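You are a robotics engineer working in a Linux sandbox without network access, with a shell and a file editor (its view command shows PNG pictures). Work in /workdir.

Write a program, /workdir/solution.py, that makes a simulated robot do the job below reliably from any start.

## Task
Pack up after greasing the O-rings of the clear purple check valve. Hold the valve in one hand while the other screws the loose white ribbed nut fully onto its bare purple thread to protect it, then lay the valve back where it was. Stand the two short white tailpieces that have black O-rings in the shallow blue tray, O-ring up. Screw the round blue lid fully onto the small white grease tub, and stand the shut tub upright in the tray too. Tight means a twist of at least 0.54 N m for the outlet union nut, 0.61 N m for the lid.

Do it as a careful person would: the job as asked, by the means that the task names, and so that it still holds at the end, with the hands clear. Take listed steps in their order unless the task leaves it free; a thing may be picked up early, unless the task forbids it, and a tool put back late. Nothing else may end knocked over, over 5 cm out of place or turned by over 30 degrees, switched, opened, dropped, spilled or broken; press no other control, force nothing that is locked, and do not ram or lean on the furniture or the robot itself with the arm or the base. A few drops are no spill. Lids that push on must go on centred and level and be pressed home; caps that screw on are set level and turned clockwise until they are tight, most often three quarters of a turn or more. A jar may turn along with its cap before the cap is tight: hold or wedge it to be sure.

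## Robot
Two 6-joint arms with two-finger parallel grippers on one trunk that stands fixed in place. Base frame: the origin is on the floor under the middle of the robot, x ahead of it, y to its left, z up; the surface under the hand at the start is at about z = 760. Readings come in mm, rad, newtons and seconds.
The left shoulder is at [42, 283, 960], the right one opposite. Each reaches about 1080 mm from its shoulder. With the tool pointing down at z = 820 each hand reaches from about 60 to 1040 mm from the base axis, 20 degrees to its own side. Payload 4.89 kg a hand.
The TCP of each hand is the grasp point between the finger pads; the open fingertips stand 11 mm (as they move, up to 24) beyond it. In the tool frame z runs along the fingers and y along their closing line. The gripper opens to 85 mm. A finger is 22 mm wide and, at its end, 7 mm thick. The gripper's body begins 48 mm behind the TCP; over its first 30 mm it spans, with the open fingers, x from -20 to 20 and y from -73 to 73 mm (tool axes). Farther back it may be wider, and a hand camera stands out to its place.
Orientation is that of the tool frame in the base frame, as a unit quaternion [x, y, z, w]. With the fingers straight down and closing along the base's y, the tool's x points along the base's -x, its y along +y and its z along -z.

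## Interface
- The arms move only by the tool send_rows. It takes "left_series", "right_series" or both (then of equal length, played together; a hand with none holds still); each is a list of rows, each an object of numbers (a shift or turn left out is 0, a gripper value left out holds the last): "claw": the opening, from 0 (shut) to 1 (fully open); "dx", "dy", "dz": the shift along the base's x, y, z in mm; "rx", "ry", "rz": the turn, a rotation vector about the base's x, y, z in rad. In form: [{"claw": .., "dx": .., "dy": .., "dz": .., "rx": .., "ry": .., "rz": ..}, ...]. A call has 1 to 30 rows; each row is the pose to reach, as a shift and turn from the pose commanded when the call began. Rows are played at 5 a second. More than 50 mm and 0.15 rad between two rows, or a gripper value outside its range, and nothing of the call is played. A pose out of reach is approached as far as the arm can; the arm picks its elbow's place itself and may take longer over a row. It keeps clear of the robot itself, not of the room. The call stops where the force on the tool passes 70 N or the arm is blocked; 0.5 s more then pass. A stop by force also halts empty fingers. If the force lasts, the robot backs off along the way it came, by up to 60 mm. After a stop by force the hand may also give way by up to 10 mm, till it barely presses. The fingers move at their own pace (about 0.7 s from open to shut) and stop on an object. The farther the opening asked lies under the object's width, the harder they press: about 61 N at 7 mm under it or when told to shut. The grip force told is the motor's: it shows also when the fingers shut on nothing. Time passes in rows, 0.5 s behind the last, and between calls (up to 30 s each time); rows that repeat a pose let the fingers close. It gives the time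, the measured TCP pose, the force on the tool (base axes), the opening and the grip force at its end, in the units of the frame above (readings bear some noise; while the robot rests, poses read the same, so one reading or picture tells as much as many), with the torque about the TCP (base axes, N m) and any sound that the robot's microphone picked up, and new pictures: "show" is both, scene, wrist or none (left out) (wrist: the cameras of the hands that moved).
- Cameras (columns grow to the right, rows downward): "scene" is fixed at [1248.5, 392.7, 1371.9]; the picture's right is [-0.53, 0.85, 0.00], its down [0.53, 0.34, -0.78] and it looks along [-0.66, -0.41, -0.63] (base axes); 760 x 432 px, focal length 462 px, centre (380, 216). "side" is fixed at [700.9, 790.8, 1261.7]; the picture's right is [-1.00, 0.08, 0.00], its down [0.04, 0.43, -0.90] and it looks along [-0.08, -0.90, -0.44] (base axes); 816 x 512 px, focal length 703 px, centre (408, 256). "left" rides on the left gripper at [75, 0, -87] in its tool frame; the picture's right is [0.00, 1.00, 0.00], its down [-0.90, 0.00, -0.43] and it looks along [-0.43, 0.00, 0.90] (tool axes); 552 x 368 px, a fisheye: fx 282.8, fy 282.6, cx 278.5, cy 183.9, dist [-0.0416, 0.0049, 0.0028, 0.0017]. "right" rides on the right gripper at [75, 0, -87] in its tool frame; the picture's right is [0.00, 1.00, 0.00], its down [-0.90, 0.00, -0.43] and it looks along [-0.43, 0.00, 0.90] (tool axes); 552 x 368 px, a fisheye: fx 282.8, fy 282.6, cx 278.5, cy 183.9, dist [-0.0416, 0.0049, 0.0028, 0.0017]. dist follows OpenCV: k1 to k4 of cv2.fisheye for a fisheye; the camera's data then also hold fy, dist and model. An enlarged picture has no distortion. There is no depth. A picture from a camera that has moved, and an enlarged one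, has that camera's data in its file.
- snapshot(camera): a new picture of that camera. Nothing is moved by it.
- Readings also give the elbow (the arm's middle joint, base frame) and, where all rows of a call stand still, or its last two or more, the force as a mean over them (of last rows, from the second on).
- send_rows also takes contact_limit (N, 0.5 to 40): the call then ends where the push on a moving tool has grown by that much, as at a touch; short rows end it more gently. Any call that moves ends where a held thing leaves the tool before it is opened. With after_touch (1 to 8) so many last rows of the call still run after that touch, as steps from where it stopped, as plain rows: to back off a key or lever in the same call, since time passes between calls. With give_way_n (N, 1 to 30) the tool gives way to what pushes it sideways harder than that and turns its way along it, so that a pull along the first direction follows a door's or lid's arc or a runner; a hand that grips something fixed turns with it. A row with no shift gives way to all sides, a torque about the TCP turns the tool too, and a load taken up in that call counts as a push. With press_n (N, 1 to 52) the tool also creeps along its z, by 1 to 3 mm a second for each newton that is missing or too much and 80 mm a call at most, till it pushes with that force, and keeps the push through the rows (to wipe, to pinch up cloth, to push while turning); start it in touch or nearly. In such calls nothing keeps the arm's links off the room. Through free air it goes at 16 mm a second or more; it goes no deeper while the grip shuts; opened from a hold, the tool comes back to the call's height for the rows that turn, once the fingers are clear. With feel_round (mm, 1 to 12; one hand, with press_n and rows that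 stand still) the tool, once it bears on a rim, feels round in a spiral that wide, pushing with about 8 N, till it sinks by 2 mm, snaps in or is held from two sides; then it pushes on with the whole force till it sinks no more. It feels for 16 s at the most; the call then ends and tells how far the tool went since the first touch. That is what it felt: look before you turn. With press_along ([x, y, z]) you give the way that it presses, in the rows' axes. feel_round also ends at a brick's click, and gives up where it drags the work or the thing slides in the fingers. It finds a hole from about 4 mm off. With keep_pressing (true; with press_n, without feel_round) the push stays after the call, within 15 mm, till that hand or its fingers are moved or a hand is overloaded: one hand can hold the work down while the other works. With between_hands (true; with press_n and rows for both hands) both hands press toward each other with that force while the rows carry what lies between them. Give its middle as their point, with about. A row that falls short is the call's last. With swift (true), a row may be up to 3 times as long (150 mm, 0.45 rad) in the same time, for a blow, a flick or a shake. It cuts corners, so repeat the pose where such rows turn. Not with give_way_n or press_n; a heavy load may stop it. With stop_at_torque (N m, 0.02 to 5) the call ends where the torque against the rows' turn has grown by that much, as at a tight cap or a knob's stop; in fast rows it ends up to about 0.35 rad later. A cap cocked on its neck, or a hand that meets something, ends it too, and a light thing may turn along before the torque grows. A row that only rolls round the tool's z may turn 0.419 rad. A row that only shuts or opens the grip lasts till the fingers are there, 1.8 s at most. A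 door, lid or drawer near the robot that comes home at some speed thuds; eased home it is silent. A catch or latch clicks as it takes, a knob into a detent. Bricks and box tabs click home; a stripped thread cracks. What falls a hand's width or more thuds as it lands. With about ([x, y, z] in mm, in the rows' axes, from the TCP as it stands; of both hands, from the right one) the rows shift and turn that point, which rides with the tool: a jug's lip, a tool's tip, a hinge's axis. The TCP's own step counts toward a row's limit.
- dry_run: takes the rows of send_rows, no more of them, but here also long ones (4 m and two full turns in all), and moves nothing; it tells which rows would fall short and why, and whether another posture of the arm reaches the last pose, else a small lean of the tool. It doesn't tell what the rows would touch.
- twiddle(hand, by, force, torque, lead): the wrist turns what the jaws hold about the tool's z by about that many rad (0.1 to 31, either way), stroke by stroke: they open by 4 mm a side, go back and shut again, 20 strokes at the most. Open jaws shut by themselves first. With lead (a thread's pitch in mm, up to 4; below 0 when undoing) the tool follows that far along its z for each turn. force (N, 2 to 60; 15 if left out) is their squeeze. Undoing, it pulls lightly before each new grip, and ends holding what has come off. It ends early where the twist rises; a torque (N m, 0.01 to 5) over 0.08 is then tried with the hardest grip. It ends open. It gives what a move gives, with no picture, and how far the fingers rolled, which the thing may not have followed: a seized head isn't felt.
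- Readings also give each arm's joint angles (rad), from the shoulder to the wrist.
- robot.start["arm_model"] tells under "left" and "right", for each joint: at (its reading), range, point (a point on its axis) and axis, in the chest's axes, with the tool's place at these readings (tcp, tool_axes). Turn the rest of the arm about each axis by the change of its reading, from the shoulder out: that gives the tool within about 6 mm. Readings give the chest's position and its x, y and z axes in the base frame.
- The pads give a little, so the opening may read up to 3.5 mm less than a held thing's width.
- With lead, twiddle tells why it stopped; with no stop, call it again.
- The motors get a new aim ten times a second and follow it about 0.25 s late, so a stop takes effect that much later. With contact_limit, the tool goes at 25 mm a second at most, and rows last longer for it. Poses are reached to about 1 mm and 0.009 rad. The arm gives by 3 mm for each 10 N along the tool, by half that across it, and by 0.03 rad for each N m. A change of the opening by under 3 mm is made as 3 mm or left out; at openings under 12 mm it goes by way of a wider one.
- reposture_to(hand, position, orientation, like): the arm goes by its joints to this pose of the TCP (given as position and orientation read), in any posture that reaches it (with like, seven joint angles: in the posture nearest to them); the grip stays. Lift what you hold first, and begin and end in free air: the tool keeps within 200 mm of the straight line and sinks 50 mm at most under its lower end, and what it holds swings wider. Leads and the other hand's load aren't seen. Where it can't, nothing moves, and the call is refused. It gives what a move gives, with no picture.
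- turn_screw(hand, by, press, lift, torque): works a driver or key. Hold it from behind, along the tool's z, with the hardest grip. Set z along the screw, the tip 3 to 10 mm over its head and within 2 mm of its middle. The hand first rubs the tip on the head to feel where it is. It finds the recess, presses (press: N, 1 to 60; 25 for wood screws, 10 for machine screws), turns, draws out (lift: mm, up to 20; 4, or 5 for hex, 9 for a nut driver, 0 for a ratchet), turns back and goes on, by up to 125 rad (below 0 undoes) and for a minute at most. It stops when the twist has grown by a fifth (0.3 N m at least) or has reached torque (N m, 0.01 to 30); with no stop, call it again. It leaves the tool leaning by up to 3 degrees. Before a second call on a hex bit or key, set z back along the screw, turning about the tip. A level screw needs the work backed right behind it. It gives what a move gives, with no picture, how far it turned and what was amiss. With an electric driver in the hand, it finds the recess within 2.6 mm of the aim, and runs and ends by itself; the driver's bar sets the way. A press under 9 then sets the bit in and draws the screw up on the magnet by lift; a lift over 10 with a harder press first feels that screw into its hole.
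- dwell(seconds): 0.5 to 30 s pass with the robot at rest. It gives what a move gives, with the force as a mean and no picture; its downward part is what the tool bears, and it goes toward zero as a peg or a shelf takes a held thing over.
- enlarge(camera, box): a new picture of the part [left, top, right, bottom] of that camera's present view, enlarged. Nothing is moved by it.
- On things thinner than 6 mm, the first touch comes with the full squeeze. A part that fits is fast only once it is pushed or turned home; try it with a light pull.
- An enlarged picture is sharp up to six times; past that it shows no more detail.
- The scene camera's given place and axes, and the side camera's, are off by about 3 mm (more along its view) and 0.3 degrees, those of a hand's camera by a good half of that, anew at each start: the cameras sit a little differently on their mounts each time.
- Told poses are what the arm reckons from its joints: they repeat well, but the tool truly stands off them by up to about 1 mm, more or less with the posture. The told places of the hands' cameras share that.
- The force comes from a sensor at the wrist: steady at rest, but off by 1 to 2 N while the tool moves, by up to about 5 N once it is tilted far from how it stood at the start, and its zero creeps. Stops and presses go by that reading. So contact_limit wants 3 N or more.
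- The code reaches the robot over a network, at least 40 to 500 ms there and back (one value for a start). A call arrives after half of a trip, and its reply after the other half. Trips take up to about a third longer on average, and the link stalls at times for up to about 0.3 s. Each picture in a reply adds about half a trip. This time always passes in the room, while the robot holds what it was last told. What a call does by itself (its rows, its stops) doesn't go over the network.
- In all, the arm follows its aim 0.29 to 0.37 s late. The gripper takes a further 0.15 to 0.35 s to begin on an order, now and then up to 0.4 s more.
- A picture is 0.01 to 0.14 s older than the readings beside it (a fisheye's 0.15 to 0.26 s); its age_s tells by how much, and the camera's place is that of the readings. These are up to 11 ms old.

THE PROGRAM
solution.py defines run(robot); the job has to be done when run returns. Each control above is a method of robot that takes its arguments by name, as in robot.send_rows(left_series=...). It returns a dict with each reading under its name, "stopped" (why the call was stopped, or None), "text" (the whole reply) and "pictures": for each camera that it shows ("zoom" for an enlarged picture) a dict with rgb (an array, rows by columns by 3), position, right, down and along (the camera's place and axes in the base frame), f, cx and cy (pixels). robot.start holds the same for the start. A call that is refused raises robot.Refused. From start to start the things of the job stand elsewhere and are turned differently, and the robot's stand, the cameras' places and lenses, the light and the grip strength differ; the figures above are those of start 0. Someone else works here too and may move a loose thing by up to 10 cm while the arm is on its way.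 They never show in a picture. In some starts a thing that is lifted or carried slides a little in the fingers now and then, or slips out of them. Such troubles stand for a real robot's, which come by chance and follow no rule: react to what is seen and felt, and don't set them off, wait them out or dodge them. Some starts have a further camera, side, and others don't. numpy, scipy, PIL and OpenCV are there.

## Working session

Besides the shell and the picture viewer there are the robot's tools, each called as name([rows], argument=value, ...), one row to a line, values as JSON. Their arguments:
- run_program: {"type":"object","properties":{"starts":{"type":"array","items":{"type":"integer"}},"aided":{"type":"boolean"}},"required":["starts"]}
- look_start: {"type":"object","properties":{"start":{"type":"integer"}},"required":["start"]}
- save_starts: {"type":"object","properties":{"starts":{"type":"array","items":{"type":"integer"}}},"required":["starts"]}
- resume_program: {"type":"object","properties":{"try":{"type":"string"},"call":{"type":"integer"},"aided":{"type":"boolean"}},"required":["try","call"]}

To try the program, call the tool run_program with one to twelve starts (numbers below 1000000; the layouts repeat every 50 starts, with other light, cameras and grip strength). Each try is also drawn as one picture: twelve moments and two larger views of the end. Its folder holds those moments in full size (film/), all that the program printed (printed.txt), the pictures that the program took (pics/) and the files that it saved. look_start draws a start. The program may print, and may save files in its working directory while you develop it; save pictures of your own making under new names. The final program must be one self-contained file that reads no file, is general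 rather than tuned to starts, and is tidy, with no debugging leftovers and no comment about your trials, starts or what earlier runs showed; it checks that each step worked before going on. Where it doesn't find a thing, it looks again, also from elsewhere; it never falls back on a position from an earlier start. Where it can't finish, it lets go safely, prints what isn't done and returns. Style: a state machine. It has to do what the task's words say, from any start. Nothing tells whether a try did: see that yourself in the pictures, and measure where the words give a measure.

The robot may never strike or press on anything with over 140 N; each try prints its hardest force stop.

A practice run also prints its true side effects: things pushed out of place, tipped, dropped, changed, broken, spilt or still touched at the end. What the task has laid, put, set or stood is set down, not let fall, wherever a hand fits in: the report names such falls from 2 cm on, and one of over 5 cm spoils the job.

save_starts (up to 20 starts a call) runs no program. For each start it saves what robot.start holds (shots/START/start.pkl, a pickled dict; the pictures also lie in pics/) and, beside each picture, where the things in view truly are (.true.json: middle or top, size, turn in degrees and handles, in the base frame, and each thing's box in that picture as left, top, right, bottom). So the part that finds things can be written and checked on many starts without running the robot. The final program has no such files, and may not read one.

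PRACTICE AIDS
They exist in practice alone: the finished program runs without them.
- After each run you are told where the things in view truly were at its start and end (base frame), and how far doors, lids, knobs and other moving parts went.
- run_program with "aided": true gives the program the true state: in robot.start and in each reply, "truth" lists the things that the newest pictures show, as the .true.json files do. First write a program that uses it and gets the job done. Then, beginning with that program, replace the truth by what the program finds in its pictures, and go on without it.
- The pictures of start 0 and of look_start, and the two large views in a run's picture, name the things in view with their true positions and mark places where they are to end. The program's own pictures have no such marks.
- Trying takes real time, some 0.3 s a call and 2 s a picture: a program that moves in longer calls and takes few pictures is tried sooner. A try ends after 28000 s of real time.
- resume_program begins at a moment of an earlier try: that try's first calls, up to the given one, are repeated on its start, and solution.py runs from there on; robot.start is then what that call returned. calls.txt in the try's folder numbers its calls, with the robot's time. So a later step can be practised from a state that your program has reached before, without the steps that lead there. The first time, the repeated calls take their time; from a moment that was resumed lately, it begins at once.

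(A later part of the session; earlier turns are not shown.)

run_program(starts=[75,126,377,428,479,530,581,632,683,734,785,836], aided=true)

```text
start 75: the program ran to its end; ended at 208 s after 84 calls; force stops 0; side effects: none; picture: runs/014_start75/film.png
truly, at the start (base frame, mm): clear check valve middle [655.0, -89.0, 791.0], turned 111.0 degrees; outlet tailpiece middle [785.0, -219.0, 776.0], turned 45.0 degrees; parts tray top [887.0, -12.0, 764.0], turned 128.0 degrees; inlet tailpiece middle [672.0, 63.0, 776.0], turned 45.0 degrees; grease tub middle [402.0, -6.0, 781.0], turned 103.0 degrees; lid middle [552.0, 85.0, 767.0], turned 45.0 degrees; desk sign back leaf middle [721.0, 177.0, 807.0], turned to 0.0 degrees (shut -20.0, open 0.0); inlet o-ring middle [672.0, 63.0, 791.0], turned 45.0 degrees; red desk sign middle [731.0, 159.0, 807.0], turned 29.0 degrees; inlet union nut middle [598.0, -111.0, 791.0], turned -69.0 degrees; outlet o-ring middle [785.0, -219.0, 791.0], turned 45.0 degrees
truly, at the end (base frame, mm): clear check valve middle [655.0, -89.0, 791.0], turned 111.0 degrees; outlet tailpiece middle [785.0, -219.0, 776.0], turned 45.0 degrees; parts tray top [887.0, -12.0, 764.0], turned 128.0 degrees; inlet tailpiece middle [491.0, -108.0, 776.0], turned -146.0 degrees; grease tub middle [402.0, -6.0, 781.0], turned 103.0 degrees; inlet o-ring middle [491.0, -108.0, 791.0], turned -146.0 degrees; inlet union nut middle [598.0, -111.0, 791.0], turned -69.0 degrees; lid middle [552.0, 85.0, 767.0], turned 45.0 degrees; outlet o-ring middle [785.0, -219.0, 791.0], turned 45.0 degrees; outlet union nut middle [827.0, -120.0, 774.0], turned 45.0 degrees; red desk sign middle [731.0, 159.0, 807.0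], turned 29.0 degrees; desk sign back leaf middle [721.0, 177.0, 807.0], turned to 0.0 degrees (shut -20.0, open 0.0); blue parts tray middle [887.0, -12.0, 770.0], turned 128.0 degrees; gauge needle middle [856.0, 487.0, 876.0], turned to -0.0 degrees (shut 0.0, open 240.0)
truly, parts that move: desk sign back leaf turns from -20 (shut) to 0 (open) degrees: 0 at the start, 0 to 0 on the way, 0 at the end; tester bleed button slides from 0 (shut) to 4 (open) mm: -0 at the start, -0 to -0 on the way, -0 at the end; gauge needle turns from 0 (shut) to 240 (open) degrees: -0 at the start, -0 to -0 on the way, -0 at the end
ended in take_valve
[('outlet tailpiece', [785.0, -219.0, 776.0], 0), ('inlet tailpiece', [491.0, -108.0, 776.0], 0)]
END t 208.1 calls 84 cpu 50.2

start 126: the program ran to its end; ended at 157 s after 65 calls; force stops 0; side effects: none; picture: runs/014_start126/film.png
truly, at the start (base frame, mm): clear check valve middle [691.0, -54.0, 791.0], turned 111.0 degrees; outlet tailpiece middle [820.0, -184.0, 776.0], turned 45.0 degrees; parts tray top [882.0, 76.0, 764.0], turned -39.0 degrees; inlet tailpiece middle [707.0, 99.0, 776.0], turned 45.0 degrees; grease tub middle [528.0, 228.0, 781.0], turned 79.0 degrees; lid middle [587.0, 120.0, 767.0], turned 45.0 degrees; desk sign back leaf middle [756.0, 212.0, 807.0], turned to 0.0 degrees (shut -20.0, open 0.0); red desk sign middle [766.0, 194.0, 807.0], turned 29.0 degrees; inlet union nut middle [634.0, -76.0, 791.0], turned -69.0 degrees; outlet o-ring middle [820.0, -184.0, 791.0], turned 45.0 degrees; inlet o-ring middle [707.0, 99.0, 791.0], turned 45.0 degrees; outlet union nut middle [863.0, -85.0, 774.0], turned 45.0 degrees; long pipe stub middle [892.0, 396.0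, 777.0], turned -134.0 degrees
truly, at the end (base frame, mm): clear check valve middle [691.0, -54.0, 791.0], turned 111.0 degrees; outlet tailpiece middle [820.0, -184.0, 776.0], turned 45.0 degrees; parts tray top [882.0, 76.0, 764.0], turned -39.0 degrees; inlet tailpiece middle [639.0, -227.0, 776.0], turned 150.0 degrees; grease tub middle [528.0, 228.0, 781.0], turned 79.0 degrees; inlet o-ring middle [639.0, -227.0, 791.0], turned 150.0 degrees; inlet union nut middle [634.0, -76.0, 791.0], turned -69.0 degrees; outlet o-ring middle [820.0, -184.0, 791.0], turned 45.0 degrees; outlet union nut middle [863.0, -85.0, 774.0], turned 45.0 degrees; lid middle [587.0, 120.0, 767.0], turned 45.0 degrees; desk sign back leaf middle [756.0, 212.0, 807.0], turned to 0.0 degrees (shut -20.0, open 0.0); red desk sign middle [766.0, 194.0, 807.0], turned 29.0 degrees; blue parts tray middle [882.0, 76.0, 770.0], turned -39.0 degrees
truly, parts that move: desk sign back leaf turns from -20 (shut) to 0 (open) degrees: 0 at the start, 0 to 0 on the way, 0 at the end; gauge needle turns from 0 (shut) to 240 (open) degrees: -0 at the start, -0 to -0 on the way, -0 at the end
ended in take_valve
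[('outlet tailpiece', [820.0, -184.0, 776.0], 0), ('inlet tailpiece', [639.0, -227.0, 776.0], 0)]
END t 156.7 calls 65 cpu 38.6

start 377: the program ran to its end; ended at 133 s after 60 calls; force stops 0; side effects: grease tipped; picture: runs/014_start377/film.png
truly, at the start (base frame, mm): clear check valve middle [726.0, -19.0, 791.0], turned 111.0 degrees; outlet tailpiece middle [856.0, -149.0, 776.0], turned 45.0 degrees; parts tray top [926.0, 92.0, 764.0], turned 45.0 degrees; inlet tailpiece middle [742.0, 134.0, 776.0], turned 45.0 degrees; grease tub middle [457.0, -4.0, 781.0], turned 164.0 degrees; desk sign back leaf middle [792.0, 247.0, 807.0], turned to 0.0 degrees (shut -20.0, open 0.0); lid middle [622.0, 155.0, 767.0], turned 45.0 degrees; red desk sign middle [802.0, 230.0, 807.0], turned 29.0 degrees; inlet o-ring middle [742.0, 134.0, 791.0], turned 45.0 degrees; inlet union nut middle [669.0, -40.0, 791.0], turned -69.0 degrees; long pipe stub middle [927.0, 432.0, 777.0], turned -134.0 degrees; outlet o-ring middle [856.0, -149.0, 791.0], turned 45.0 degrees; blue parts tray middle [926.0, 92.0, 770.0], turned 45.0 degrees; wooden dowel middle [990.0, 318.0, 764.0], turned 51.0 degrees
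truly, at the end (base frame, mm): clear check valve middle [726.0, -19.0, 791.0], turned 111.0 degrees; outlet tailpiece middle [856.0, -149.0, 776.0], turned 45.0 degrees; parts tray top [926.0, 92.0, 764.0], turned 45.0 degrees; inlet tailpiece middle [742.0, 134.0, 776.0], turned 45.0 degrees; grease tub middle [578.0, -107.0, 790.0], turned -138.0 degrees; lid middle [566.0, -94.0, 788.0], turned 46.0 degrees; inlet union nut middle [669.0, -40.0, 791.0], turned -69.0 degrees; inlet o-ring middle [742.0, 134.0, 791.0], turned 45.0 degrees; outlet o-ring middle [856.0, -149.0, 791.0], turned 45.0 degrees; outlet union nut middle [898.0, -50.0, 774.0], turned 45.0 degrees; red desk sign middle [802.0, 230.0, 807.0], turned 29.0 degrees; desk sign back leaf middle [792.0, 247.0, 807.0], turned to 0.0 degrees (shut -20.0, open 0.0); blue parts tray middle [926.0, 92.0, 770.0], turned 45.0 degrees
truly, parts that move: desk sign back leaf turns from -20 (shut) to 0 (open) degrees: 0 at the start, 0 to 0 on the way, 0 at the end
Traceback (most recent call last):
  File "solution.py", line 1910, in run
    _run0(_Proxy(robot))
    ~~~~~^^^^^^^^^^^^^^^
  File "solution.py", line 1802, in run
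    Job(robot).run()
    ~~~~~~~~~~~~~~^^
  File "solution.py", line 2009, in _injected
    if 1 <= _K <= 9: return _topple(job)
                            ~~~~~~~^^^^^
  File "solution.py", line 1961, in _topple
    _drop(job, thing, lean, height)
    ~~~~~^^^^^^^^^^^^^^^^^^^^^^^^^^
  File "solution.py", line 1937, in _drop
    hand.move(hand.pose.shifted(80 * Z))
    ~~~~~~~~~^^^^^^^^^^^^^^^^^^^^^^^^^^^
  File "solution.py", line 628, in move
    raise Mishap(f"the {self.name} hand did not get to {start.at.round()}: {stopped}")
<run_path>.Mishap: the left hand did not get to [565. -94. 908.]: stopped in row 3 (left hand): the held thing left the tool; the commanded pose is now the measured one

END t 132.9 calls 60 cpu 8.8

start 428: the program ran to its end; ended at 158 s after 77 calls; force stops 0; side effects: grease was dropped, not set down; picture: runs/014_start428/film.png
truly, at the start (base frame, mm): clear check valve middle [655.0, -89.0, 791.0], turned 111.0 degrees; outlet tailpiece middle [785.0, -219.0, 776.0], turned 45.0 degrees; parts tray top [919.0, 35.0, 764.0], turned -92.0 degrees; inlet tailpiece middle [672.0, 63.0, 776.0], turned 45.0 degrees; grease tub middle [457.0, 153.0, 781.0], turned -130.0 degrees; lid middle [552.0, 85.0, 767.0], turned 45.0 degrees; desk sign back leaf middle [721.0, 177.0, 807.0], turned to 0.0 degrees (shut -20.0, open 0.0); red desk sign middle [731.0, 159.0, 807.0], turned 29.0 degrees; inlet o-ring middle [672.0, 63.0, 791.0], turned 45.0 degrees; inlet union nut middle [598.0, -111.0, 791.0], turned -69.0 degrees; outlet o-ring middle [785.0, -219.0, 791.0], turned 45.0 degrees; outlet union nut middle [827.0, -120.0, 774.0], turned 45.0 degrees; long pipe stub middle [856.0, 361.0, 777.0], turned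 -134.0 degrees
truly, at the end (base frame, mm): clear check valve middle [655.0, -89.0, 791.0], turned 111.0 degrees; outlet tailpiece middle [785.0, -219.0, 776.0], turned 45.0 degrees; parts tray top [919.0, 35.0, 764.0], turned -92.0 degrees; inlet tailpiece middle [672.0, 63.0, 776.0], turned 45.0 degrees; grease tub middle [368.0, 23.0, 781.0], turned -77.0 degrees; lid middle [368.0, 23.0, 799.0], turned 34.0 degrees; inlet union nut middle [598.0, -111.0, 791.0], turned -69.0 degrees; inlet o-ring middle [672.0, 63.0, 791.0], turned 45.0 degrees; desk sign back leaf middle [721.0, 177.0, 807.0], turned to 0.0 degrees (shut -20.0, open 0.0); red desk sign middle [731.0, 159.0, 807.0], turned 29.0 degrees; outlet o-ring middle [785.0, -219.0, 791.0], turned 45.0 degrees
truly, parts that move: desk sign back leaf turns from -20 (shut) to 0 (open) degrees: 0 at the start, 0 to 0 on the way, 0 at the end; tester bleed button slides from 0 (shut) to 4 (open) mm: -0 at the start, -0 to -0 on the way, -0 at the end; gauge needle turns from 0 (shut) to 240 (open) degrees: -0 at the start, -0 to -0 on the way, -0 at the end
ended in take_valve
[('grease tub', [368.0, 23.0, 781.0], 0)]
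END t 157.9 calls 77 cpu 29.6

start 479: the program ran to its end; ended at 252 s after 96 calls; force stops 0; side effects: none; picture: runs/014_start479/film.png
truly, at the start (base frame, mm): clear check valve middle [726.0, -19.0, 791.0], turned 111.0 degrees; outlet tailpiece middle [856.0, -149.0, 776.0], turned 45.0 degrees; parts tray top [962.0, 92.0, 764.0], turned 127.0 degrees; inlet tailpiece middle [742.0, 134.0, 776.0], turned 45.0 degrees; grease tub middle [470.0, 58.0, 781.0], turned -75.0 degrees; lid middle [622.0, 155.0, 767.0], turned 45.0 degrees; inlet o-ring middle [742.0, 134.0, 791.0], turned 45.0 degrees; desk sign back leaf middle [792.0, 247.0, 807.0], turned to 0.0 degrees (shut -20.0, open 0.0); red desk sign middle [802.0, 230.0, 807.0], turned 29.0 degrees; inlet union nut middle [669.0, -40.0, 791.0], turned -69.0 degrees; outlet o-ring middle [856.0, -149.0, 791.0], turned 45.0 degrees
truly, at the end (base frame, mm): clear check valve middle [726.0, -19.0, 791.0], turned 111.0 degrees; outlet tailpiece middle [856.0, -149.0, 776.0], turned 45.0 degrees; parts tray top [962.0, 93.0, 764.0], turned 127.0 degrees; inlet tailpiece middle [594.0, 43.0, 776.0], turned 83.0 degrees; grease tub middle [470.0, 58.0, 781.0], turned -75.0 degrees; inlet o-ring middle [594.0, 43.0, 791.0], turned 83.0 degrees; inlet union nut middle [669.0, -40.0, 791.0], turned -69.0 degrees; lid middle [622.0, 155.0, 767.0], turned 45.0 degrees; red desk sign middle [802.0, 230.0, 807.0], turned 29.0 degrees; desk sign back leaf middle [792.0, 247.0, 807.0], turned to 0.0 degrees (shut -20.0, open 0.0); outlet union nut middle [898.0, -50.0, 774.0], turned 45.0 degrees; outlet o-ring middle [856.0, -149.0, 791.0], turned 45.0 degrees; blue parts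 tray middle [962.0, 93.0, 770.0], turned 127.0 degrees
truly, parts that move: desk sign back leaf turns from -20 (shut) to 0 (open) degrees: 0 at the start, 0 to 0 on the way, 0 at the end
ended in take_valve
[('outlet tailpiece', [856.0, -149.0, 776.0], 0), ('inlet tailpiece', [594.0, 43.0, 776.0], 0)]
END t 251.7 calls 96 cpu 56.4

start 530: the program ran to its end; ended at 332 s after 172 calls; force stops 0; side effects: valve was pushed out of place; picture: runs/014_start530/film.png
truly, at the start (base frame, mm): clear check valve middle [655.0, -89.0, 791.0], turned 111.0 degrees; outlet tailpiece middle [785.0, -219.0, 776.0], turned 45.0 degrees; parts tray top [842.0, 52.0, 764.0], turned -44.0 degrees; inlet tailpiece middle [672.0, 64.0, 776.0], turned 45.0 degrees; grease tub middle [303.0, 28.0, 781.0], turned 154.0 degrees; inlet union nut middle [598.0, -111.0, 791.0], turned -69.0 degrees; desk sign back leaf middle [721.0, 177.0, 807.0], turned to 0.0 degrees (shut -20.0, open 0.0); red desk sign middle [731.0, 159.0, 807.0], turned 29.0 degrees; inlet o-ring middle [672.0, 64.0, 791.0], turned 45.0 degrees; outlet o-ring middle [785.0, -219.0, 791.0], turned 45.0 degrees; lid middle [552.0, 85.0, 767.0], turned 45.0 degrees; outlet union nut middle [827.0, -120.0, 774.0], turned 45.0 degrees; blue parts tray middle [842.0, 52.0, 770.0], turned -44.0 degrees; long pipe stub middle [856.0, 361.0, 777.0], turned -134.0 degrees; wooden dowel middle [919.0, 247.0, 764.0], turned 51.0 degrees
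truly, at the end (base frame, mm): clear check valve middle [642.0, -151.0, 791.0], turned -110.0 degrees; outlet tailpiece middle [785.0, -219.0, 776.0], turned 45.0 degrees; parts tray top [842.0, 52.0, 764.0], turned -44.0 degrees; inlet tailpiece middle [672.0, 64.0, 776.0], turned 45.0 degrees; grease tub middle [303.0, 28.0, 781.0], turned 154.0 degrees; inlet union nut middle [584.0, -131.0, 791.0], turned 70.0 degrees; lid middle [552.0, 85.0, 767.0], turned 45.0 degrees; desk sign back leaf middle [721.0, 177.0, 807.0], turned to 0.0 degrees (shut -20.0, open 0.0); red desk sign middle [731.0, 159.0, 807.0], turned 29.0 degrees; outlet o-ring middle [785.0, -219.0, 791.0], turned 45.0 degrees; inlet o-ring middle [672.0, 64.0, 791.0], turned 45.0 degrees; gauge needle middle [856.0, 487.0, 876.0], turned to -0.0 degrees (shut 0.0, open 240.0)
truly, parts that move: desk sign back leaf turns from -20 (shut) to 0 (open) degrees: 0 at the start, 0 to 0 on the way, 0 at the end; tester bleed button slides from 0 (shut) to 4 (open) mm: -0 at the start, -0 to -0 on the way, -0 at the end; gauge needle turns from 0 (shut) to 240 (open) degrees: -0 at the start, -0 to -0 on the way, -0 at the end
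take_valve: the valve slipped out of the left hand
take_valve: the left hand cannot reach the valve
take_valve: the left hand cannot reach the valve
take_valve: the left hand cannot reach the valve
take_valve: the left hand cannot reach the valve
take_valve: the left hand cannot reach the valve
take_valve: the left hand cannot reach the valve
take_valve: the left hand cannot reach the valve
take_valve: the left hand cannot reach the valve
take_valve: the left hand cannot reach the valve
take_valve: the left hand cannot reach the valve
take_valve: the left hand cannot reach the valve
take_valve: the left hand cannot reach the valve
not done: screw the nut tight; lay the valve back; stand both tailpieces in the tray; screw the lid tight; stand the tub in the tray
END t 331.9 calls 172 cpu 120.9

start 581: the program ran to its end; ended at 536 s after 272 calls; force stops 0; side effects: valve was dropped, not set down; picture: runs/014_start581/film.png
truly, at the start (base frame, mm): clear check valve middle [726.0, -19.0, 791.0], turned 111.0 degrees; outlet tailpiece middle [856.0, -149.0, 776.0], turned 45.0 degrees; parts tray top [966.0, 100.0, 764.0], turned -108.0 degrees; inlet tailpiece middle [742.0, 134.0, 776.0], turned 45.0 degrees; grease tub middle [479.0, 146.0, 781.0], turned -33.0 degrees; desk sign back leaf middle [792.0, 247.0, 807.0], turned to 0.0 degrees (shut -20.0, open 0.0); red desk sign middle [802.0, 230.0, 807.0], turned 29.0 degrees; inlet union nut middle [669.0, -40.0, 791.0], turned -69.0 degrees; inlet o-ring middle [742.0, 134.0, 791.0], turned 45.0 degrees; lid middle [622.0, 155.0, 767.0], turned 45.0 degrees; long pipe stub middle [927.0, 432.0, 777.0], turned -134.0 degrees; wooden dowel middle [990.0, 318.0, 764.0],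 turned 51.0 degrees; outlet o-ring middle [856.0, -149.0, 791.0], turned 45.0 degrees; tester bleed button middle [1003.0, 567.0, 840.0], slid to -0.0 (shut 0.0, open 4.0); leak tester middle [981.0, 574.0, 835.0], turned 45.0 degrees; blue parts tray middle [966.0, 100.0, 770.0], turned -108.0 degrees
truly, at the end (base frame, mm): clear check valve middle [727.0, -15.0, 791.0], turned 111.0 degrees; outlet tailpiece middle [994.0, 107.0, 780.0], turned 85.0 degrees; parts tray top [966.0, 100.0, 764.0], turned -108.0 degrees; inlet tailpiece middle [955.0, 156.0, 780.0], turned 2.0 degrees; grease tub middle [939.0, 66.0, 785.0], turned -90.0 degrees; desk sign back leaf middle [794.0, 272.0, 808.0], turned to -11.8 degrees (shut -20.0, open 0.0); red desk sign middle [802.0, 261.0, 807.0], turned 33.0 degrees; inlet union nut middle [670.0, -37.0, 791.0], turned -69.0 degrees
truly, parts that move: desk sign back leaf turns from -20 (shut) to 0 (open) degrees: 0 at the start, -11.8 to 0 on the way, -11.8 at the end; tester bleed button slides from 0 (shut) to 4 (open) mm: -0 at the start, -0 to -0 on the way, -0 at the end; valve flap turns from 0 (shut) to 50 (open) degrees: -0 at the start, -0 to -0 on the way, -0 at the end; gauge needle turns from 0 (shut) to 240 (open) degrees: -0 at the start, -0 to -0 on the way, -0 at the end
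take_nut: the valve slipped out of the left hand
END t 536.1 calls 272 cpu 44.7

start 632: the program ran to its end; ended at 536 s after 272 calls; force stops 0; side effects: none; picture: runs/014_start632/film.png
truly, at the start (base frame, mm): clear check valve middle [726.0, -19.0, 791.0], turned 111.0 degrees; outlet tailpiece middle [856.0, -149.0, 776.0], turned 45.0 degrees; parts tray top [990.0, 75.0, 764.0], turned -153.0 degrees; inlet tailpiece middle [742.0, 134.0, 776.0], turned 45.0 degrees; grease tub middle [380.0, 79.0, 781.0], turned 158.0 degrees; lid middle [622.0, 155.0, 767.0], turned 45.0 degrees; desk sign back leaf middle [792.0, 247.0, 807.0], turned to 0.0 degrees (shut -20.0, open 0.0); inlet o-ring middle [742.0, 134.0, 791.0], turned 45.0 degrees; red desk sign middle [802.0, 230.0, 807.0], turned 29.0 degrees; inlet union nut middle [669.0, -40.0, 791.0], turned -69.0 degrees; outlet o-ring middle [856.0, -149.0, 791.0], turned 45.0 degrees
truly, at the end (base frame, mm): clear check valve middle [726.0, -15.0, 791.0], turned 111.0 degrees; outlet tailpiece middle [930.0, 75.0, 780.0], turned 5.0 degrees; parts tray top [990.0, 75.0, 764.0], turned -153.0 degrees; inlet tailpiece middle [972.0, 34.0, 780.0], turned -35.0 degrees; grease tub middle [1006.0, 98.0, 785.0], turned 43.0 degrees; desk sign back leaf middle [792.0, 247.0, 807.0], turned to 0.0 degrees (shut -20.0, open 0.0); red desk sign middle [802.0, 230.0, 807.0], turned 29.0 degrees; inlet union nut middle [669.0, -37.0, 791.0], turned -69.0 degrees
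truly, parts that move: desk sign back leaf turns from -20 (shut) to 0 (open) degrees: 0 at the start, 0 to 0 on the way, 0 at the end; valve flap turns from 0 (shut) to 50 (open) degrees: -0 at the start, -0 to -0 on the way, -0 at the end; gauge needle turns from 0 (shut) to 240 (open) degrees: -0 at the start, -0 to -0 on the way, -0 at the end; white ball valve handle turns from 90 (shut) to 0 (open) degrees: 0 at the start, 0 to 0 on the way, 0 at the end
END t 536.0 calls 272 cpu 41.5

start 683: the program ran to its end; ended at 542 s after 252 calls; force stops 0; side effects: none; picture: runs/014_start683/film.png
truly, at the start (base frame, mm): clear check valve middle [726.0, -19.0, 791.0], turned 111.0 degrees; outlet tailpiece middle [856.0, -149.0, 776.0], turned 45.0 degrees; parts tray top [956.0, 92.0, 764.0], turned 130.0 degrees; inlet tailpiece middle [742.0, 134.0, 776.0], turned 45.0 degrees; grease tub middle [532.0, -131.0, 781.0], turned -146.0 degrees; lid middle [622.0, 155.0, 767.0], turned 45.0 degrees; desk sign back leaf middle [792.0, 247.0, 807.0], turned to 0.0 degrees (shut -20.0, open 0.0); red desk sign middle [802.0, 230.0, 807.0], turned 29.0 degrees; inlet o-ring middle [742.0, 134.0, 791.0], turned 45.0 degrees; inlet union nut middle [669.0, -40.0, 791.0], turned -69.0 degrees; valve flap middle [710.0, -25.0, 791.0], turned to -0.0 degrees (shut 0.0, open 50.0); long pipe stub middle [927.0, 432.0, 777.0], turned -134.0 degrees; outlet o-ring middle [856.0, -149.0, 791.0], turned 45.0 degrees; blue parts tray middle [956.0, 92.0, 770.0], turned 130.0 degrees; wooden dowel middle [990.0, 318.0, 764.0], turned 51.0 degrees
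truly, at the end (base frame, mm): clear check valve middle [728.0, -20.0, 791.0], turned 110.0 degrees; outlet tailpiece middle [963.0, 126.0, 780.0], turned 95.0 degrees; parts tray top [956.0, 92.0, 764.0], turned 130.0 degrees; inlet tailpiece middle [903.0, 113.0, 780.0], turned 55.0 degrees; grease tub middle [971.0, 55.0, 785.0], turned 126.0 degrees; desk sign back leaf middle [792.0, 247.0, 807.0], turned to 0.0 degrees (shut -20.0, open 0.0); red desk sign middle [802.0, 230.0, 807.0], turned 29.0 degrees; inlet union nut middle [671.0, -42.0, 791.0], turned -70.0 degrees
truly, parts that move: desk sign back leaf turns from -20 (shut) to 0 (open) degrees: 0 at the start, 0 to 0 on the way, 0 at the end; valve flap turns from 0 (shut) to 50 (open) degrees: -0 at the start, -0 to -0 on the way, -0 at the end
END t 541.5 calls 252 cpu 33.6

start 734: the program ran to its end; ended at 1715 s after 524 calls; force stops 0; side effects: outlet nut on the floor; valve was pushed out of place; outlet nut was dropped, not set down; picture: runs/014_start734/film.png
truly, at the start (base frame, mm): clear check valve middle [691.0, -54.0, 791.0], turned 111.0 degrees; outlet tailpiece middle [820.0, -184.0, 776.0], turned 45.0 degrees; parts tray top [891.0, 56.0, 764.0], turned 45.0 degrees; inlet tailpiece middle [707.0, 99.0, 776.0], turned 45.0 degrees; grease tub middle [395.0, 48.0, 781.0], turned -51.0 degrees; desk sign back leaf middle [756.0, 212.0, 807.0], turned to 0.0 degrees (shut -20.0, open 0.0); red desk sign middle [766.0, 194.0, 807.0], turned 29.0 degrees; outlet o-ring middle [820.0, -184.0, 791.0], turned 45.0 degrees; inlet o-ring middle [707.0, 99.0, 791.0], turned 45.0 degrees; gauge needle middle [892.0, 523.0, 876.0], turned to -0.0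 degrees (shut 0.0, open 240.0); long pipe stub middle [892.0, 396.0, 777.0], turned -134.0 degrees; lid middle [587.0, 120.0, 767.0], turned 45.0 degrees; inlet union nut middle [634.0, -76.0, 791.0], turned -69.0 degrees; wooden dowel middle [955.0, 283.0, 764.0], turned 51.0 degrees; tester bleed button middle [967.0, 532.0, 840.0], slid to -0.0 (shut 0.0, open 4.0); leak tester middle [946.0, 539.0, 835.0], turned 45.0 degrees
truly, at the end (base frame, mm): clear check valve middle [497.0, 13.0, 791.0], turned 92.0 degrees; outlet tailpiece middle [820.0, -184.0, 776.0], turned 45.0 degrees; parts tray top [891.0, 56.0, 764.0], turned 45.0 degrees; inlet tailpiece middle [707.0, 99.0, 776.0], turned 45.0 degrees; grease tub middle [394.0, 48.0, 781.0], turned -51.0 degrees; lid middle [587.0, 120.0, 767.0], turned 45.0 degrees; desk sign back leaf middle [756.0, 212.0, 807.0], turned to 0.0 degrees (shut -20.0, open 0.0); red desk sign middle [766.0, 194.0, 807.0], turned 29.0 degrees; inlet union nut middle [436.0, 11.0, 791.0], turned -88.0 degrees; inlet o-ring middle [707.0, 99.0, 791.0], turned 45.0 degrees
truly, parts that move: desk sign back leaf turns from -20 (shut) to 0 (open) degrees: 0 at the start, 0 to 0 on the way, 0 at the end; gauge needle turns from 0 (shut) to 240 (open) degrees: -0 at the start, -0 to -0 on the way, -0 at the end; tester bleed button slides from 0 (shut) to 4 (open) mm: -0 at the start, -0 to -0 on the way, -0 at the end; valve flap turns from 0 (shut) to 50 (open) degrees: -0 at the start, -0 to -0 on the way, -0 at the end
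take_nut: the nut slipped out of the right hand
survey: the right hand cannot look at [1016.  164.  780.]
survey: the right hand cannot look at [1024.  172.  780.]
survey: the right hand cannot look at [1020.  164.  780.]
survey: the right hand cannot look at [1020.  168.  780.]
survey: the right hand cannot look at [1024.  164.  780.]
survey: the right hand cannot look at [1044.  196.  780.]
not found: nut
not done: screw the nut tight; lay the valve back; stand both tailpieces in the tray; screw the lid tight; stand the tub in the tray
END t 1714.7 calls 524 cpu 432.4

start 785: the program ran to its end; ended at 697 s after 351 calls; force stops 0; side effects: none; picture: runs/014_start785/film.png
truly, at the start (base frame, mm): clear check valve middle [691.0, -54.0, 791.0], turned 111.0 degrees; outlet tailpiece middle [820.0, -184.0, 776.0], turned 45.0 degrees; parts tray top [919.0, 59.0, 764.0], turned -44.0 degrees; inlet tailpiece middle [707.0, 99.0, 776.0], turned 45.0 degrees; grease tub middle [424.0, 68.0, 781.0], turned 40.0 degrees; desk sign back leaf middle [756.0, 212.0, 807.0], turned to 0.0 degrees (shut -20.0, open 0.0); red desk sign middle [766.0, 194.0, 807.0], turned 29.0 degrees; lid middle [587.0, 120.0, 767.0], turned 45.0 degrees; inlet o-ring middle [707.0, 99.0, 791.0], turned 45.0 degrees; inlet union nut middle [634.0, -76.0, 791.0], turned -69.0 degrees; long pipe stub middle [892.0, 396.0, 777.0], turned -134.0 degrees; outlet o-ring middle [820.0, -184.0, 791.0], turned 45.0 degrees
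truly, at the end (base frame, mm): clear check valve middle [690.0, -56.0, 791.0], turned 111.0 degrees; outlet tailpiece middle [924.0, 93.0, 780.0], turned 125.0 degrees; parts tray top [919.0, 59.0, 764.0], turned -44.0 degrees; inlet tailpiece middle [866.0, 75.0, 780.0], turned -45.0 degrees; grease tub middle [937.0, 20.0, 785.0], turned -102.0 degrees; desk sign back leaf middle [756.0, 212.0, 807.0], turned to 0.0 degrees (shut -20.0, open 0.0); inlet union nut middle [633.0, -78.0, 791.0], turned -69.0 degrees; red desk sign middle [766.0, 194.0, 807.0], turned 29.0 degrees
truly, parts that move: desk sign back leaf turns from -20 (shut) to 0 (open) degrees: 0 at the start, 0 to 0 on the way, 0 at the end; gauge needle turns from 0 (shut) to 240 (open) degrees: -0 at the start, -0 to -0 on the way, -0 at the end; valve flap turns from 0 (shut) to 50 (open) degrees: -0 at the start, -0 to -0 on the way, -0 at the end
screw_nut: injected
screw_lid: injected
END t 697.0 calls 351 cpu 50.3

start 836: the program ran to its end; ended at 238 s after 105 calls; force stops 0; side effects: valve was pushed out of place; picture: runs/014_start836/film.png
truly, at the start (base frame, mm): clear check valve middle [691.0, -54.0, 791.0], turned 111.0 degrees; outlet tailpiece middle [820.0, -184.0, 776.0], turned 45.0 degrees; parts tray top [948.0, 51.0, 764.0], turned -13.0 degrees; inlet tailpiece middle [707.0, 99.0, 776.0], turned 45.0 degrees; grease tub middle [544.0, 34.0, 781.0], turned -176.0 degrees; desk sign back leaf middle [756.0, 212.0, 807.0], turned to 0.0 degrees (shut -20.0, open 0.0); red desk sign middle [766.0, 194.0, 807.0], turned 29.0 degrees; inlet union nut middle [634.0, -76.0, 791.0], turned -69.0 degrees; inlet o-ring middle [707.0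, 99.0, 791.0], turned 45.0 degrees; lid middle [587.0, 120.0, 767.0], turned 45.0 degrees; long pipe stub middle [892.0, 396.0, 777.0], turned -134.0 degrees; wooden dowel middle [955.0, 283.0, 764.0], turned 51.0 degrees; outlet o-ring middle [820.0, -184.0, 791.0], turned 45.0 degrees; tester bleed button middle [967.0, 532.0, 840.0], slid to -0.0 (shut 0.0, open 4.0); leak tester middle [946.0, 539.0, 835.0], turned 45.0 degrees; blue parts tray middle [948.0, 51.0, 770.0], turned -13.0 degrees
truly, at the end (base frame, mm): clear check valve middle [497.0, -100.0, 791.0], turned 91.0 degrees; outlet tailpiece middle [820.0, -184.0, 776.0], turned 45.0 degrees; parts tray top [948.0, 51.0, 764.0], turned -13.0 degrees; inlet tailpiece middle [707.0, 99.0, 776.0], turned 45.0 degrees; grease tub middle [544.0, 34.0, 781.0], turned -176.0 degrees; inlet union nut middle [436.0, -101.0, 791.0], turned -89.0 degrees; outlet union nut middle [566.0, -99.0, 791.0], turned -89.0 degrees; lid middle [587.0, 120.0, 767.0], turned 45.0 degrees; desk sign back leaf middle [756.0, 212.0, 807.0], turned to 0.0 degrees (shut -20.0, open 0.0); red desk sign middle [766.0, 194.0, 807.0], turned 29.0 degrees; inlet o-ring middle [707.0, 99.0, 791.0], turned 45.0 degrees
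truly, parts that move: desk sign back leaf turns from -20 (shut) to 0 (open) degrees: 0 at the start, 0 to 0 on the way, 0 at the end; tester bleed button slides from 0 (shut) to 4 (open) mm: -0 at the start, -0 to -0 on the way, -0 at the end; gauge needle turns from 0 (shut) to 240 (open) degrees: -0 at the start, -0 to -0 on the way, -0 at the end; valve flap turns from 0 (shut) to 50 (open) degrees: -0 at the start, -0 to -0 on the way, -0 at the end
take_nut: the right hand did not get to [ 829.  -81. 1113.]: None
screw_nut: injected
not done: screw the nut tight; lay the valve back; stand both tailpieces in the tray; screw the lid tight; stand the tub in the tray
END t 238.4 calls 105 cpu 31.0
```

```bash
cd /workdir
grep -n -B7 -A2 '~ red desk' runs/014_start581/log.txt | cut -c1-200 | head -40; grep -n -E '^(==|INJECT)' runs/014_start581/log.txt | tr '\n' ' '
```

```text
79-      ~ clear check valve [725.0, -17.0, 853.0] yaw 112.0 tilt 90 in left [12.9, -0.4, 1.8]
80-   #41 t=94.0 L n=19  p=[600.2, -20.5, 989.4] F=[-1.0, 3.6, -1.8] T=[0.18, 0.06, -0.34] o=60.8 g=47.5 j6=0.005 
81-      ~ clear check valve [601.0, -21.0, 977.0] yaw 55.0 tilt 1 in left [12.4, 0.1, 1.0]
82-INJECT slip valve [601.0, -21.1, 979.4] [0.0, 0.01, 1.0]
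83-   #42 t=95.8 L n=2  p=[600.2, -20.5, 989.1] F=[-0.7, 3.7, 0.2] T=[0.17, 0.08, -0.35] o=85.2 g=0.0 j6=0.0 ['heard: thud, thud']
84-      ~ clear check valve [723.0, 74.0, 791.0] yaw 132.0 tilt 90
85-      ~ inlet tailpiece [858.0, 245.0, 776.0] yaw 12.0 tilt 0
86:      ~ red desk sign [802.0, 261.0, 807.0] yaw 33.0 tilt 6
87-   #43 t=97.9 L n=0 {'seconds': 1.5} p=[600.2, -20.5, 989.1] F=[-0.9, 3.6, 0.1] T=[0.16, 0.07, -0.32] o=85.2 g=0.1 j6=0.0 
88-   #43 t=97.9 R n=0 {'seconds': 1.5} p=[470.3, -329.9, 1039.7] F=[-0.1, -0.5, 0.3] T=[0.1, -0.01, 0.0] o=85.2 g=0.0 j6=-0.108 
1:== survey  #0 30:== take_valve  #14 82:INJECT slip valve [601.0, -21.1, 979.4] [0.0, 0.01, 1.0] 90:== recover  #44 93:== survey  #45 121:== take_valve  #59 139:== take_nut  #69 177:== screw_nut  #88 311:== lay_valve  #143 332:== stow  #152 365:== stow  #170 398:== take_lid  #188 435:== start_lid  #206 443:== hold_tub  #208 457:== screw_lid  #215 517:== put_down  #238 537:== stow  #247 582:== inspect  #266 
```

View /workdir/runs/014_start581/film.png

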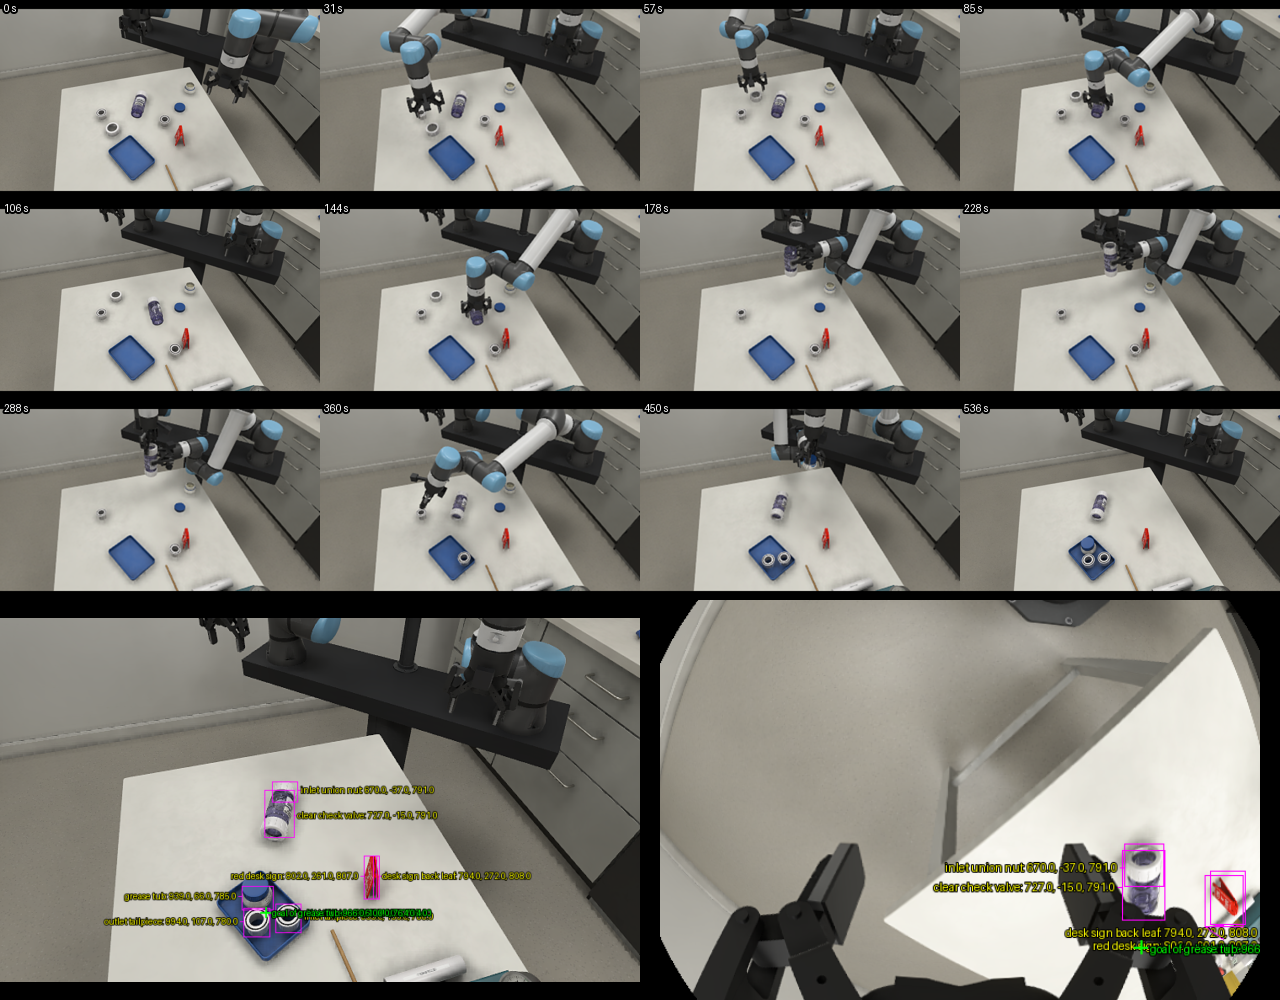

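```bash
cd /workdir; grep -A7 'INJECT' runs/014_start734/log.txt | cut -c1-170; echo; grep -B7 -A1 '! take_nut' runs/014_start836/log.txt | cut -c1-170;  grep -n -E '^(==|INJECT)' runs/014_start836/log.txt | tr '\n' ' '; for s in 75 126 428 479; do echo "# $s"; grep -E '^(INJECT|   ANY)' runs/014_start$s/log.txt | cut -c1-170; done; grep -E 'INJECT|MEASURE' runs/014_start632/log.txt | grep -A3 INJECT | cut -c1-125
```

```text
INJECT slip nut [525.0, -32.6, 1086.1] [-0.0, -0.0, 1.0]
   #37 t=96.2 R n=2  p=[525.0, -32.7, 1108.5] F=[0.1, -0.5, 0.2] T=[0.06, 0.02, -0.01] o=85.1 g=0.0 j6=-2.806 ['heard: thud, thud']
   #38 t=98.6 L n=0 {'seconds': 1.5} p=[600.1, -20.4, 990.0] F=[-1.1, 1.6, -1.3] T=[0.13, 0.01, -0.07] o=60.5 g=41.8 j6=0.003 ['heard: thud']
   #38 t=98.6 R n=0 {'seconds': 1.5} p=[525.0, -32.7, 1108.5] F=[-0.2, -0.6, 0.3] T=[0.07, -0.02, -0.01] o=85.1 g=0.0 j6=-2.806 ['heard: thud']
   #39 t=101.0 R n=2  p=[525.1, -32.8, 1108.5] F=[0.1, -0.6, 0.2] T=[0.07, 0.02, -0.01] o=0.0 g=33.6 j6=-2.806 
 ! set_cap: the nut slipped out of the right hand
 ! take_nut: the nut slipped out of the right hand
== recover  #39

   MEASURE nut guess [860.5, -83.8, 760.0] -> [860.64, -83.78, 760.73] z [0.0, 0.0, 1.0] yaw 0.0 support 1.00 TRUE [863.0, -85.0, 774.0] yaw 45.0 tilt 0
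   #29 t=65.3 R n=12 {'contact_limit': 5.0} p=[860.7, -84.1, 781.5] F=[0.2, 0.6, 0.5] T=[-0.08, 0.02, 0.02] o=78.1 g=0.1 j6=-0.157 
   #30 t=67.9 R n=2  p=[860.8, -84.1, 781.8] F=[-0.3, 0.9, 0.3] T=[-0.1, -0.02, 0.04] o=62.7 g=33.9 j6=-0.157 
   #31 t=69.0 R n=2  p=[860.9, -84.2, 821.1] F=[0.0, 0.2, -1.1] T=[-0.04, 0.01, 0.02] o=62.7 g=33.6 j6=-0.157 
      ~ outlet union nut [862.0, -84.0, 814.0] yaw 45.0 tilt 0 in right [-1.1, -0.2, 7.1]
   #32 t=72.0 R n=11  p=[831.7, -81.1, 1084.1] F=[-0.2, 0.0, -1.2] T=[0.0, -0.03, 0.02] o=62.7 g=33.5 j6=-0.14 
      ~ outlet union nut [833.0, -81.0, 1077.0] yaw 45.0 tilt 0 in right [-1.2, -0.4, 7.1]
 ! take_nut: the right hand did not get to [ 829.  -81. 1113.]: None
== recover  #32
1:== survey  #0 30:== take_valve  #14 48:== take_nut  #24 63:== recover  #32 68:== survey  #33 102:== put_down  #47 119:== lay_valve  #56 136:== take_valve  #65 152:== take_nut  #74 193:== screw_nut  #94 202:INJECT mishap 205:== give_up  #96 # 75
INJECT slip first tailpiece [521.0, -124.0, 808.7] [-0.65, 0.76, -0.0]
   ANY tailpiece place [476.0, -80.0, 760.0] -> mid [478.9, -77.2, 778.9] z [0.0, 0.0, -1.0] support 0.74 hits 294 cpu 13.2 TRUE [478.0, -77.0, 776.0] yaw -46.0 tilt 180
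   ANY tailpiece place [499.3, -82.7, 760.0] -> mid [504.9, -90.3, 784.5] z [-0.28, 0.95, 0.14] support 0.72 hits 320 cpu 8.5 TRUE [503.0, -87.0, 783.0] yaw -28.0 tilt 82
   ANY tailpiece place [488.9, -109.0, 760.0] -> mid [491.8, -108.0, 777.7] z [0.0, 0.0, 1.0] support 0.96 hits 738 cpu 6.5 TRUE [491.0, -108.0, 776.0] yaw -146.0 tilt 0
# 126
INJECT slip first tailpiece [548.9, -130.5, 979.6] [-0.49, 0.54, -0.68]
   ANY tailpiece place [620.0, -208.0, 760.0] -> mid [620.6, -209.5, 785.9] z [0.67, -0.73, 0.13] support 0.83 hits 378 cpu 14.6 TRUE [621.0, -209.0, 783.0] yaw 116.0 til
   ANY tailpiece place [636.4, -225.3, 760.0] -> mid [638.8, -226.9, 778.6] z [0.0, 0.0, 1.0] support 0.96 hits 734 cpu 6.7 TRUE [639.0, -227.0, 776.0] yaw 150.0 tilt 0
# 428
INJECT slip tub [513.7, -126.7, 990.5] [-0.47, 0.56, -0.68]
   ANY tub place [368.0, 24.0, 760.0] -> mid [368.6, 24.4, 783.0] z [0.0, 0.0, 1.0] support 0.96 hits 295 cpu 10.5 TRUE [368.0, 23.0, 781.0] yaw -77.0 tilt 0
# 479
INJECT slip first tailpiece [925.5, 148.7, 799.8] [-0.0, 0.0, 1.0]
   ANY tailpiece place [968.0, 80.0, 764.0] -> mid [980.5, 102.0, 780.1] z [0.0, 0.0, -1.0] support 0.87 hits 348 cpu 14.8 TRUE [979.0, 102.0, 780.0] yaw 38.0 tilt 180
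   ANY tailpiece place [739.3, 130.1, 760.0] -> mid [736.0, 124.5, 782.9] z [0.68, 0.72, 0.13] support 0.94 hits 361 cpu 5.6 TRUE [735.0, 125.0, 783.0] yaw 2.0 tilt 82
   ANY tailpiece place [600.3, 42.3, 760.0] -> mid [601.7, 41.7, 782.3] z [-0.33, 0.93, 0.13] support 0.87 hits 565 cpu 7.3 TRUE [601.0, 42.0, 783.0] yaw 65.0 tilt 82
   ANY tailpiece place [594.0, 44.0, 760.0] -> mid [595.1, 43.2, 775.5] z [-0.01, 0.01, 1.0] support 0.96 hits 739 cpu 4.7 TRUE [594.0, 43.0, 776.0] yaw 83.0 tilt 0
INJECT moved nut [-42.3, -14.7, 0.0]
   MEASURE nut guess [855.7, -62.7, 760.0] -> [855.69, -62.74, 760.0] z [0.0, 0.0, 1.0] yaw 0.0 support 0.00 TRUE [898.0, -50
   MEASURE nut guess [896.7, -47.7, 760.0] -> [898.31, -49.16, 765.72] z [0.0, 0.0, 1.0] yaw 0.0 support 0.97 TRUE [898.0, -5
   MEASURE nut guess [898.3, -49.2, 760.0] -> [899.09, -48.95, 761.72] z [0.0, 0.0, 1.0] yaw 0.0 support 0.97 TRUE [898.0, -5
--
INJECT moved valve [-65.7, 16.2, 0.0]
   MEASURE valve guess [679.9, 8.6, 790.5] -> [673.55, -3.53, 790.64] z [0.913, 0.407, -0.0] yaw -66.0 support 0.12 TRUE [726
   MEASURE valve guess [730.4, -17.0, 790.5] -> [726.54, -19.16, 788.73] z [0.936, 0.353, -0.0] yaw -69.3 support 0.78 TRUE [
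   MEASURE valve guess [726.5, -19.2, 790.5] -> [729.19, -15.68, 789.78] z [0.934, 0.358, 0.0] yaw -69.0 support 0.88 TRUE [7
--
INJECT moved first tailpiece [-12.3, -40.9, 0.0]
   MEASURE tailpiece guess [845.7, -190.9, 760.0] -> [844.14, -184.02, 760.79] z [0.0, 0.0, 1.0] yaw 0.0 support 0.11 TRUE [8
   MEASURE tailpiece guess [852.7, -145.9, 760.0] -> [852.91, -145.99, 761.26] z [0.0, 0.0, 1.0] yaw 0.0 support 0.98 TRUE [8
   MEASURE tailpiece guess [852.9, -146.0, 760.0] -> [852.86, -146.21, 760.2] z [0.0, 0.0, 1.0] yaw 0.0 support 1.00 TRUE [85
--
INJECT moved tray [58.3, 55.9, 0.0]
INJECT moved second tailpiece [54.6, 63.5, 0.0]
   MEASURE tailpiece guess [798.6, 197.5, 760.0] -> [808.37, 199.92, 761.44] z [0.0, 0.0, 1.0] yaw 0.0 support 0.13 TRUE [742
   MEASURE tailpiece guess [741.6, 134.5, 760.0] -> [740.56, 133.38, 759.83] z [0.0, 0.0, 1.0] yaw 0.0 support 1.00 TRUE [742
   MEASURE tailpiece guess [740.6, 133.4, 760.0] -> [740.68, 133.17, 759.7] z [0.0, 0.0, 1.0] yaw 0.0 support 1.00 TRUE [742.
--
INJECT moved lid [66.9, -32.6, 0.0]
   MEASURE lid guess [690.9, 123.4, 760.0] -> [690.86, 123.45, 760.0] z [0.0, 0.0, 1.0] yaw 0.0 support 0.00 TRUE [622.0, 155
   MEASURE lid guess [621.9, 156.4, 760.0] -> [618.68, 157.77, 760.52] z [0.0, 0.0, 1.0] yaw 0.0 support 0.99 TRUE [622.0, 15
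   MEASURE lid guess [618.7, 157.8, 760.0] -> [619.7, 157.51, 760.48] z [0.0, 0.0, 1.0] yaw 0.0 support 0.91 TRUE [622.0, 155
--
INJECT moved tub [-92.2, -10.9, 0.0]
   MEASURE open tub guess [289.8, 69.1, 760.0] -> [286.65, 75.67, 762.54] z [0.0, 0.0, 1.0] yaw 0.0 support 0.15 TRUE [380.0,
   MEASURE open tub guess [382.8, 80.1, 760.0] -> [382.21, 79.47, 759.51] z [0.0, 0.0, 1.0] yaw 0.0 support 0.96 TRUE [380.0,
   MEASURE open tub guess [382.2, 79.5, 760.0] -> [381.48, 79.67, 760.37] z [0.0, 0.0, 1.0] yaw 0.0 support 1.00 TRUE [380.0,
```

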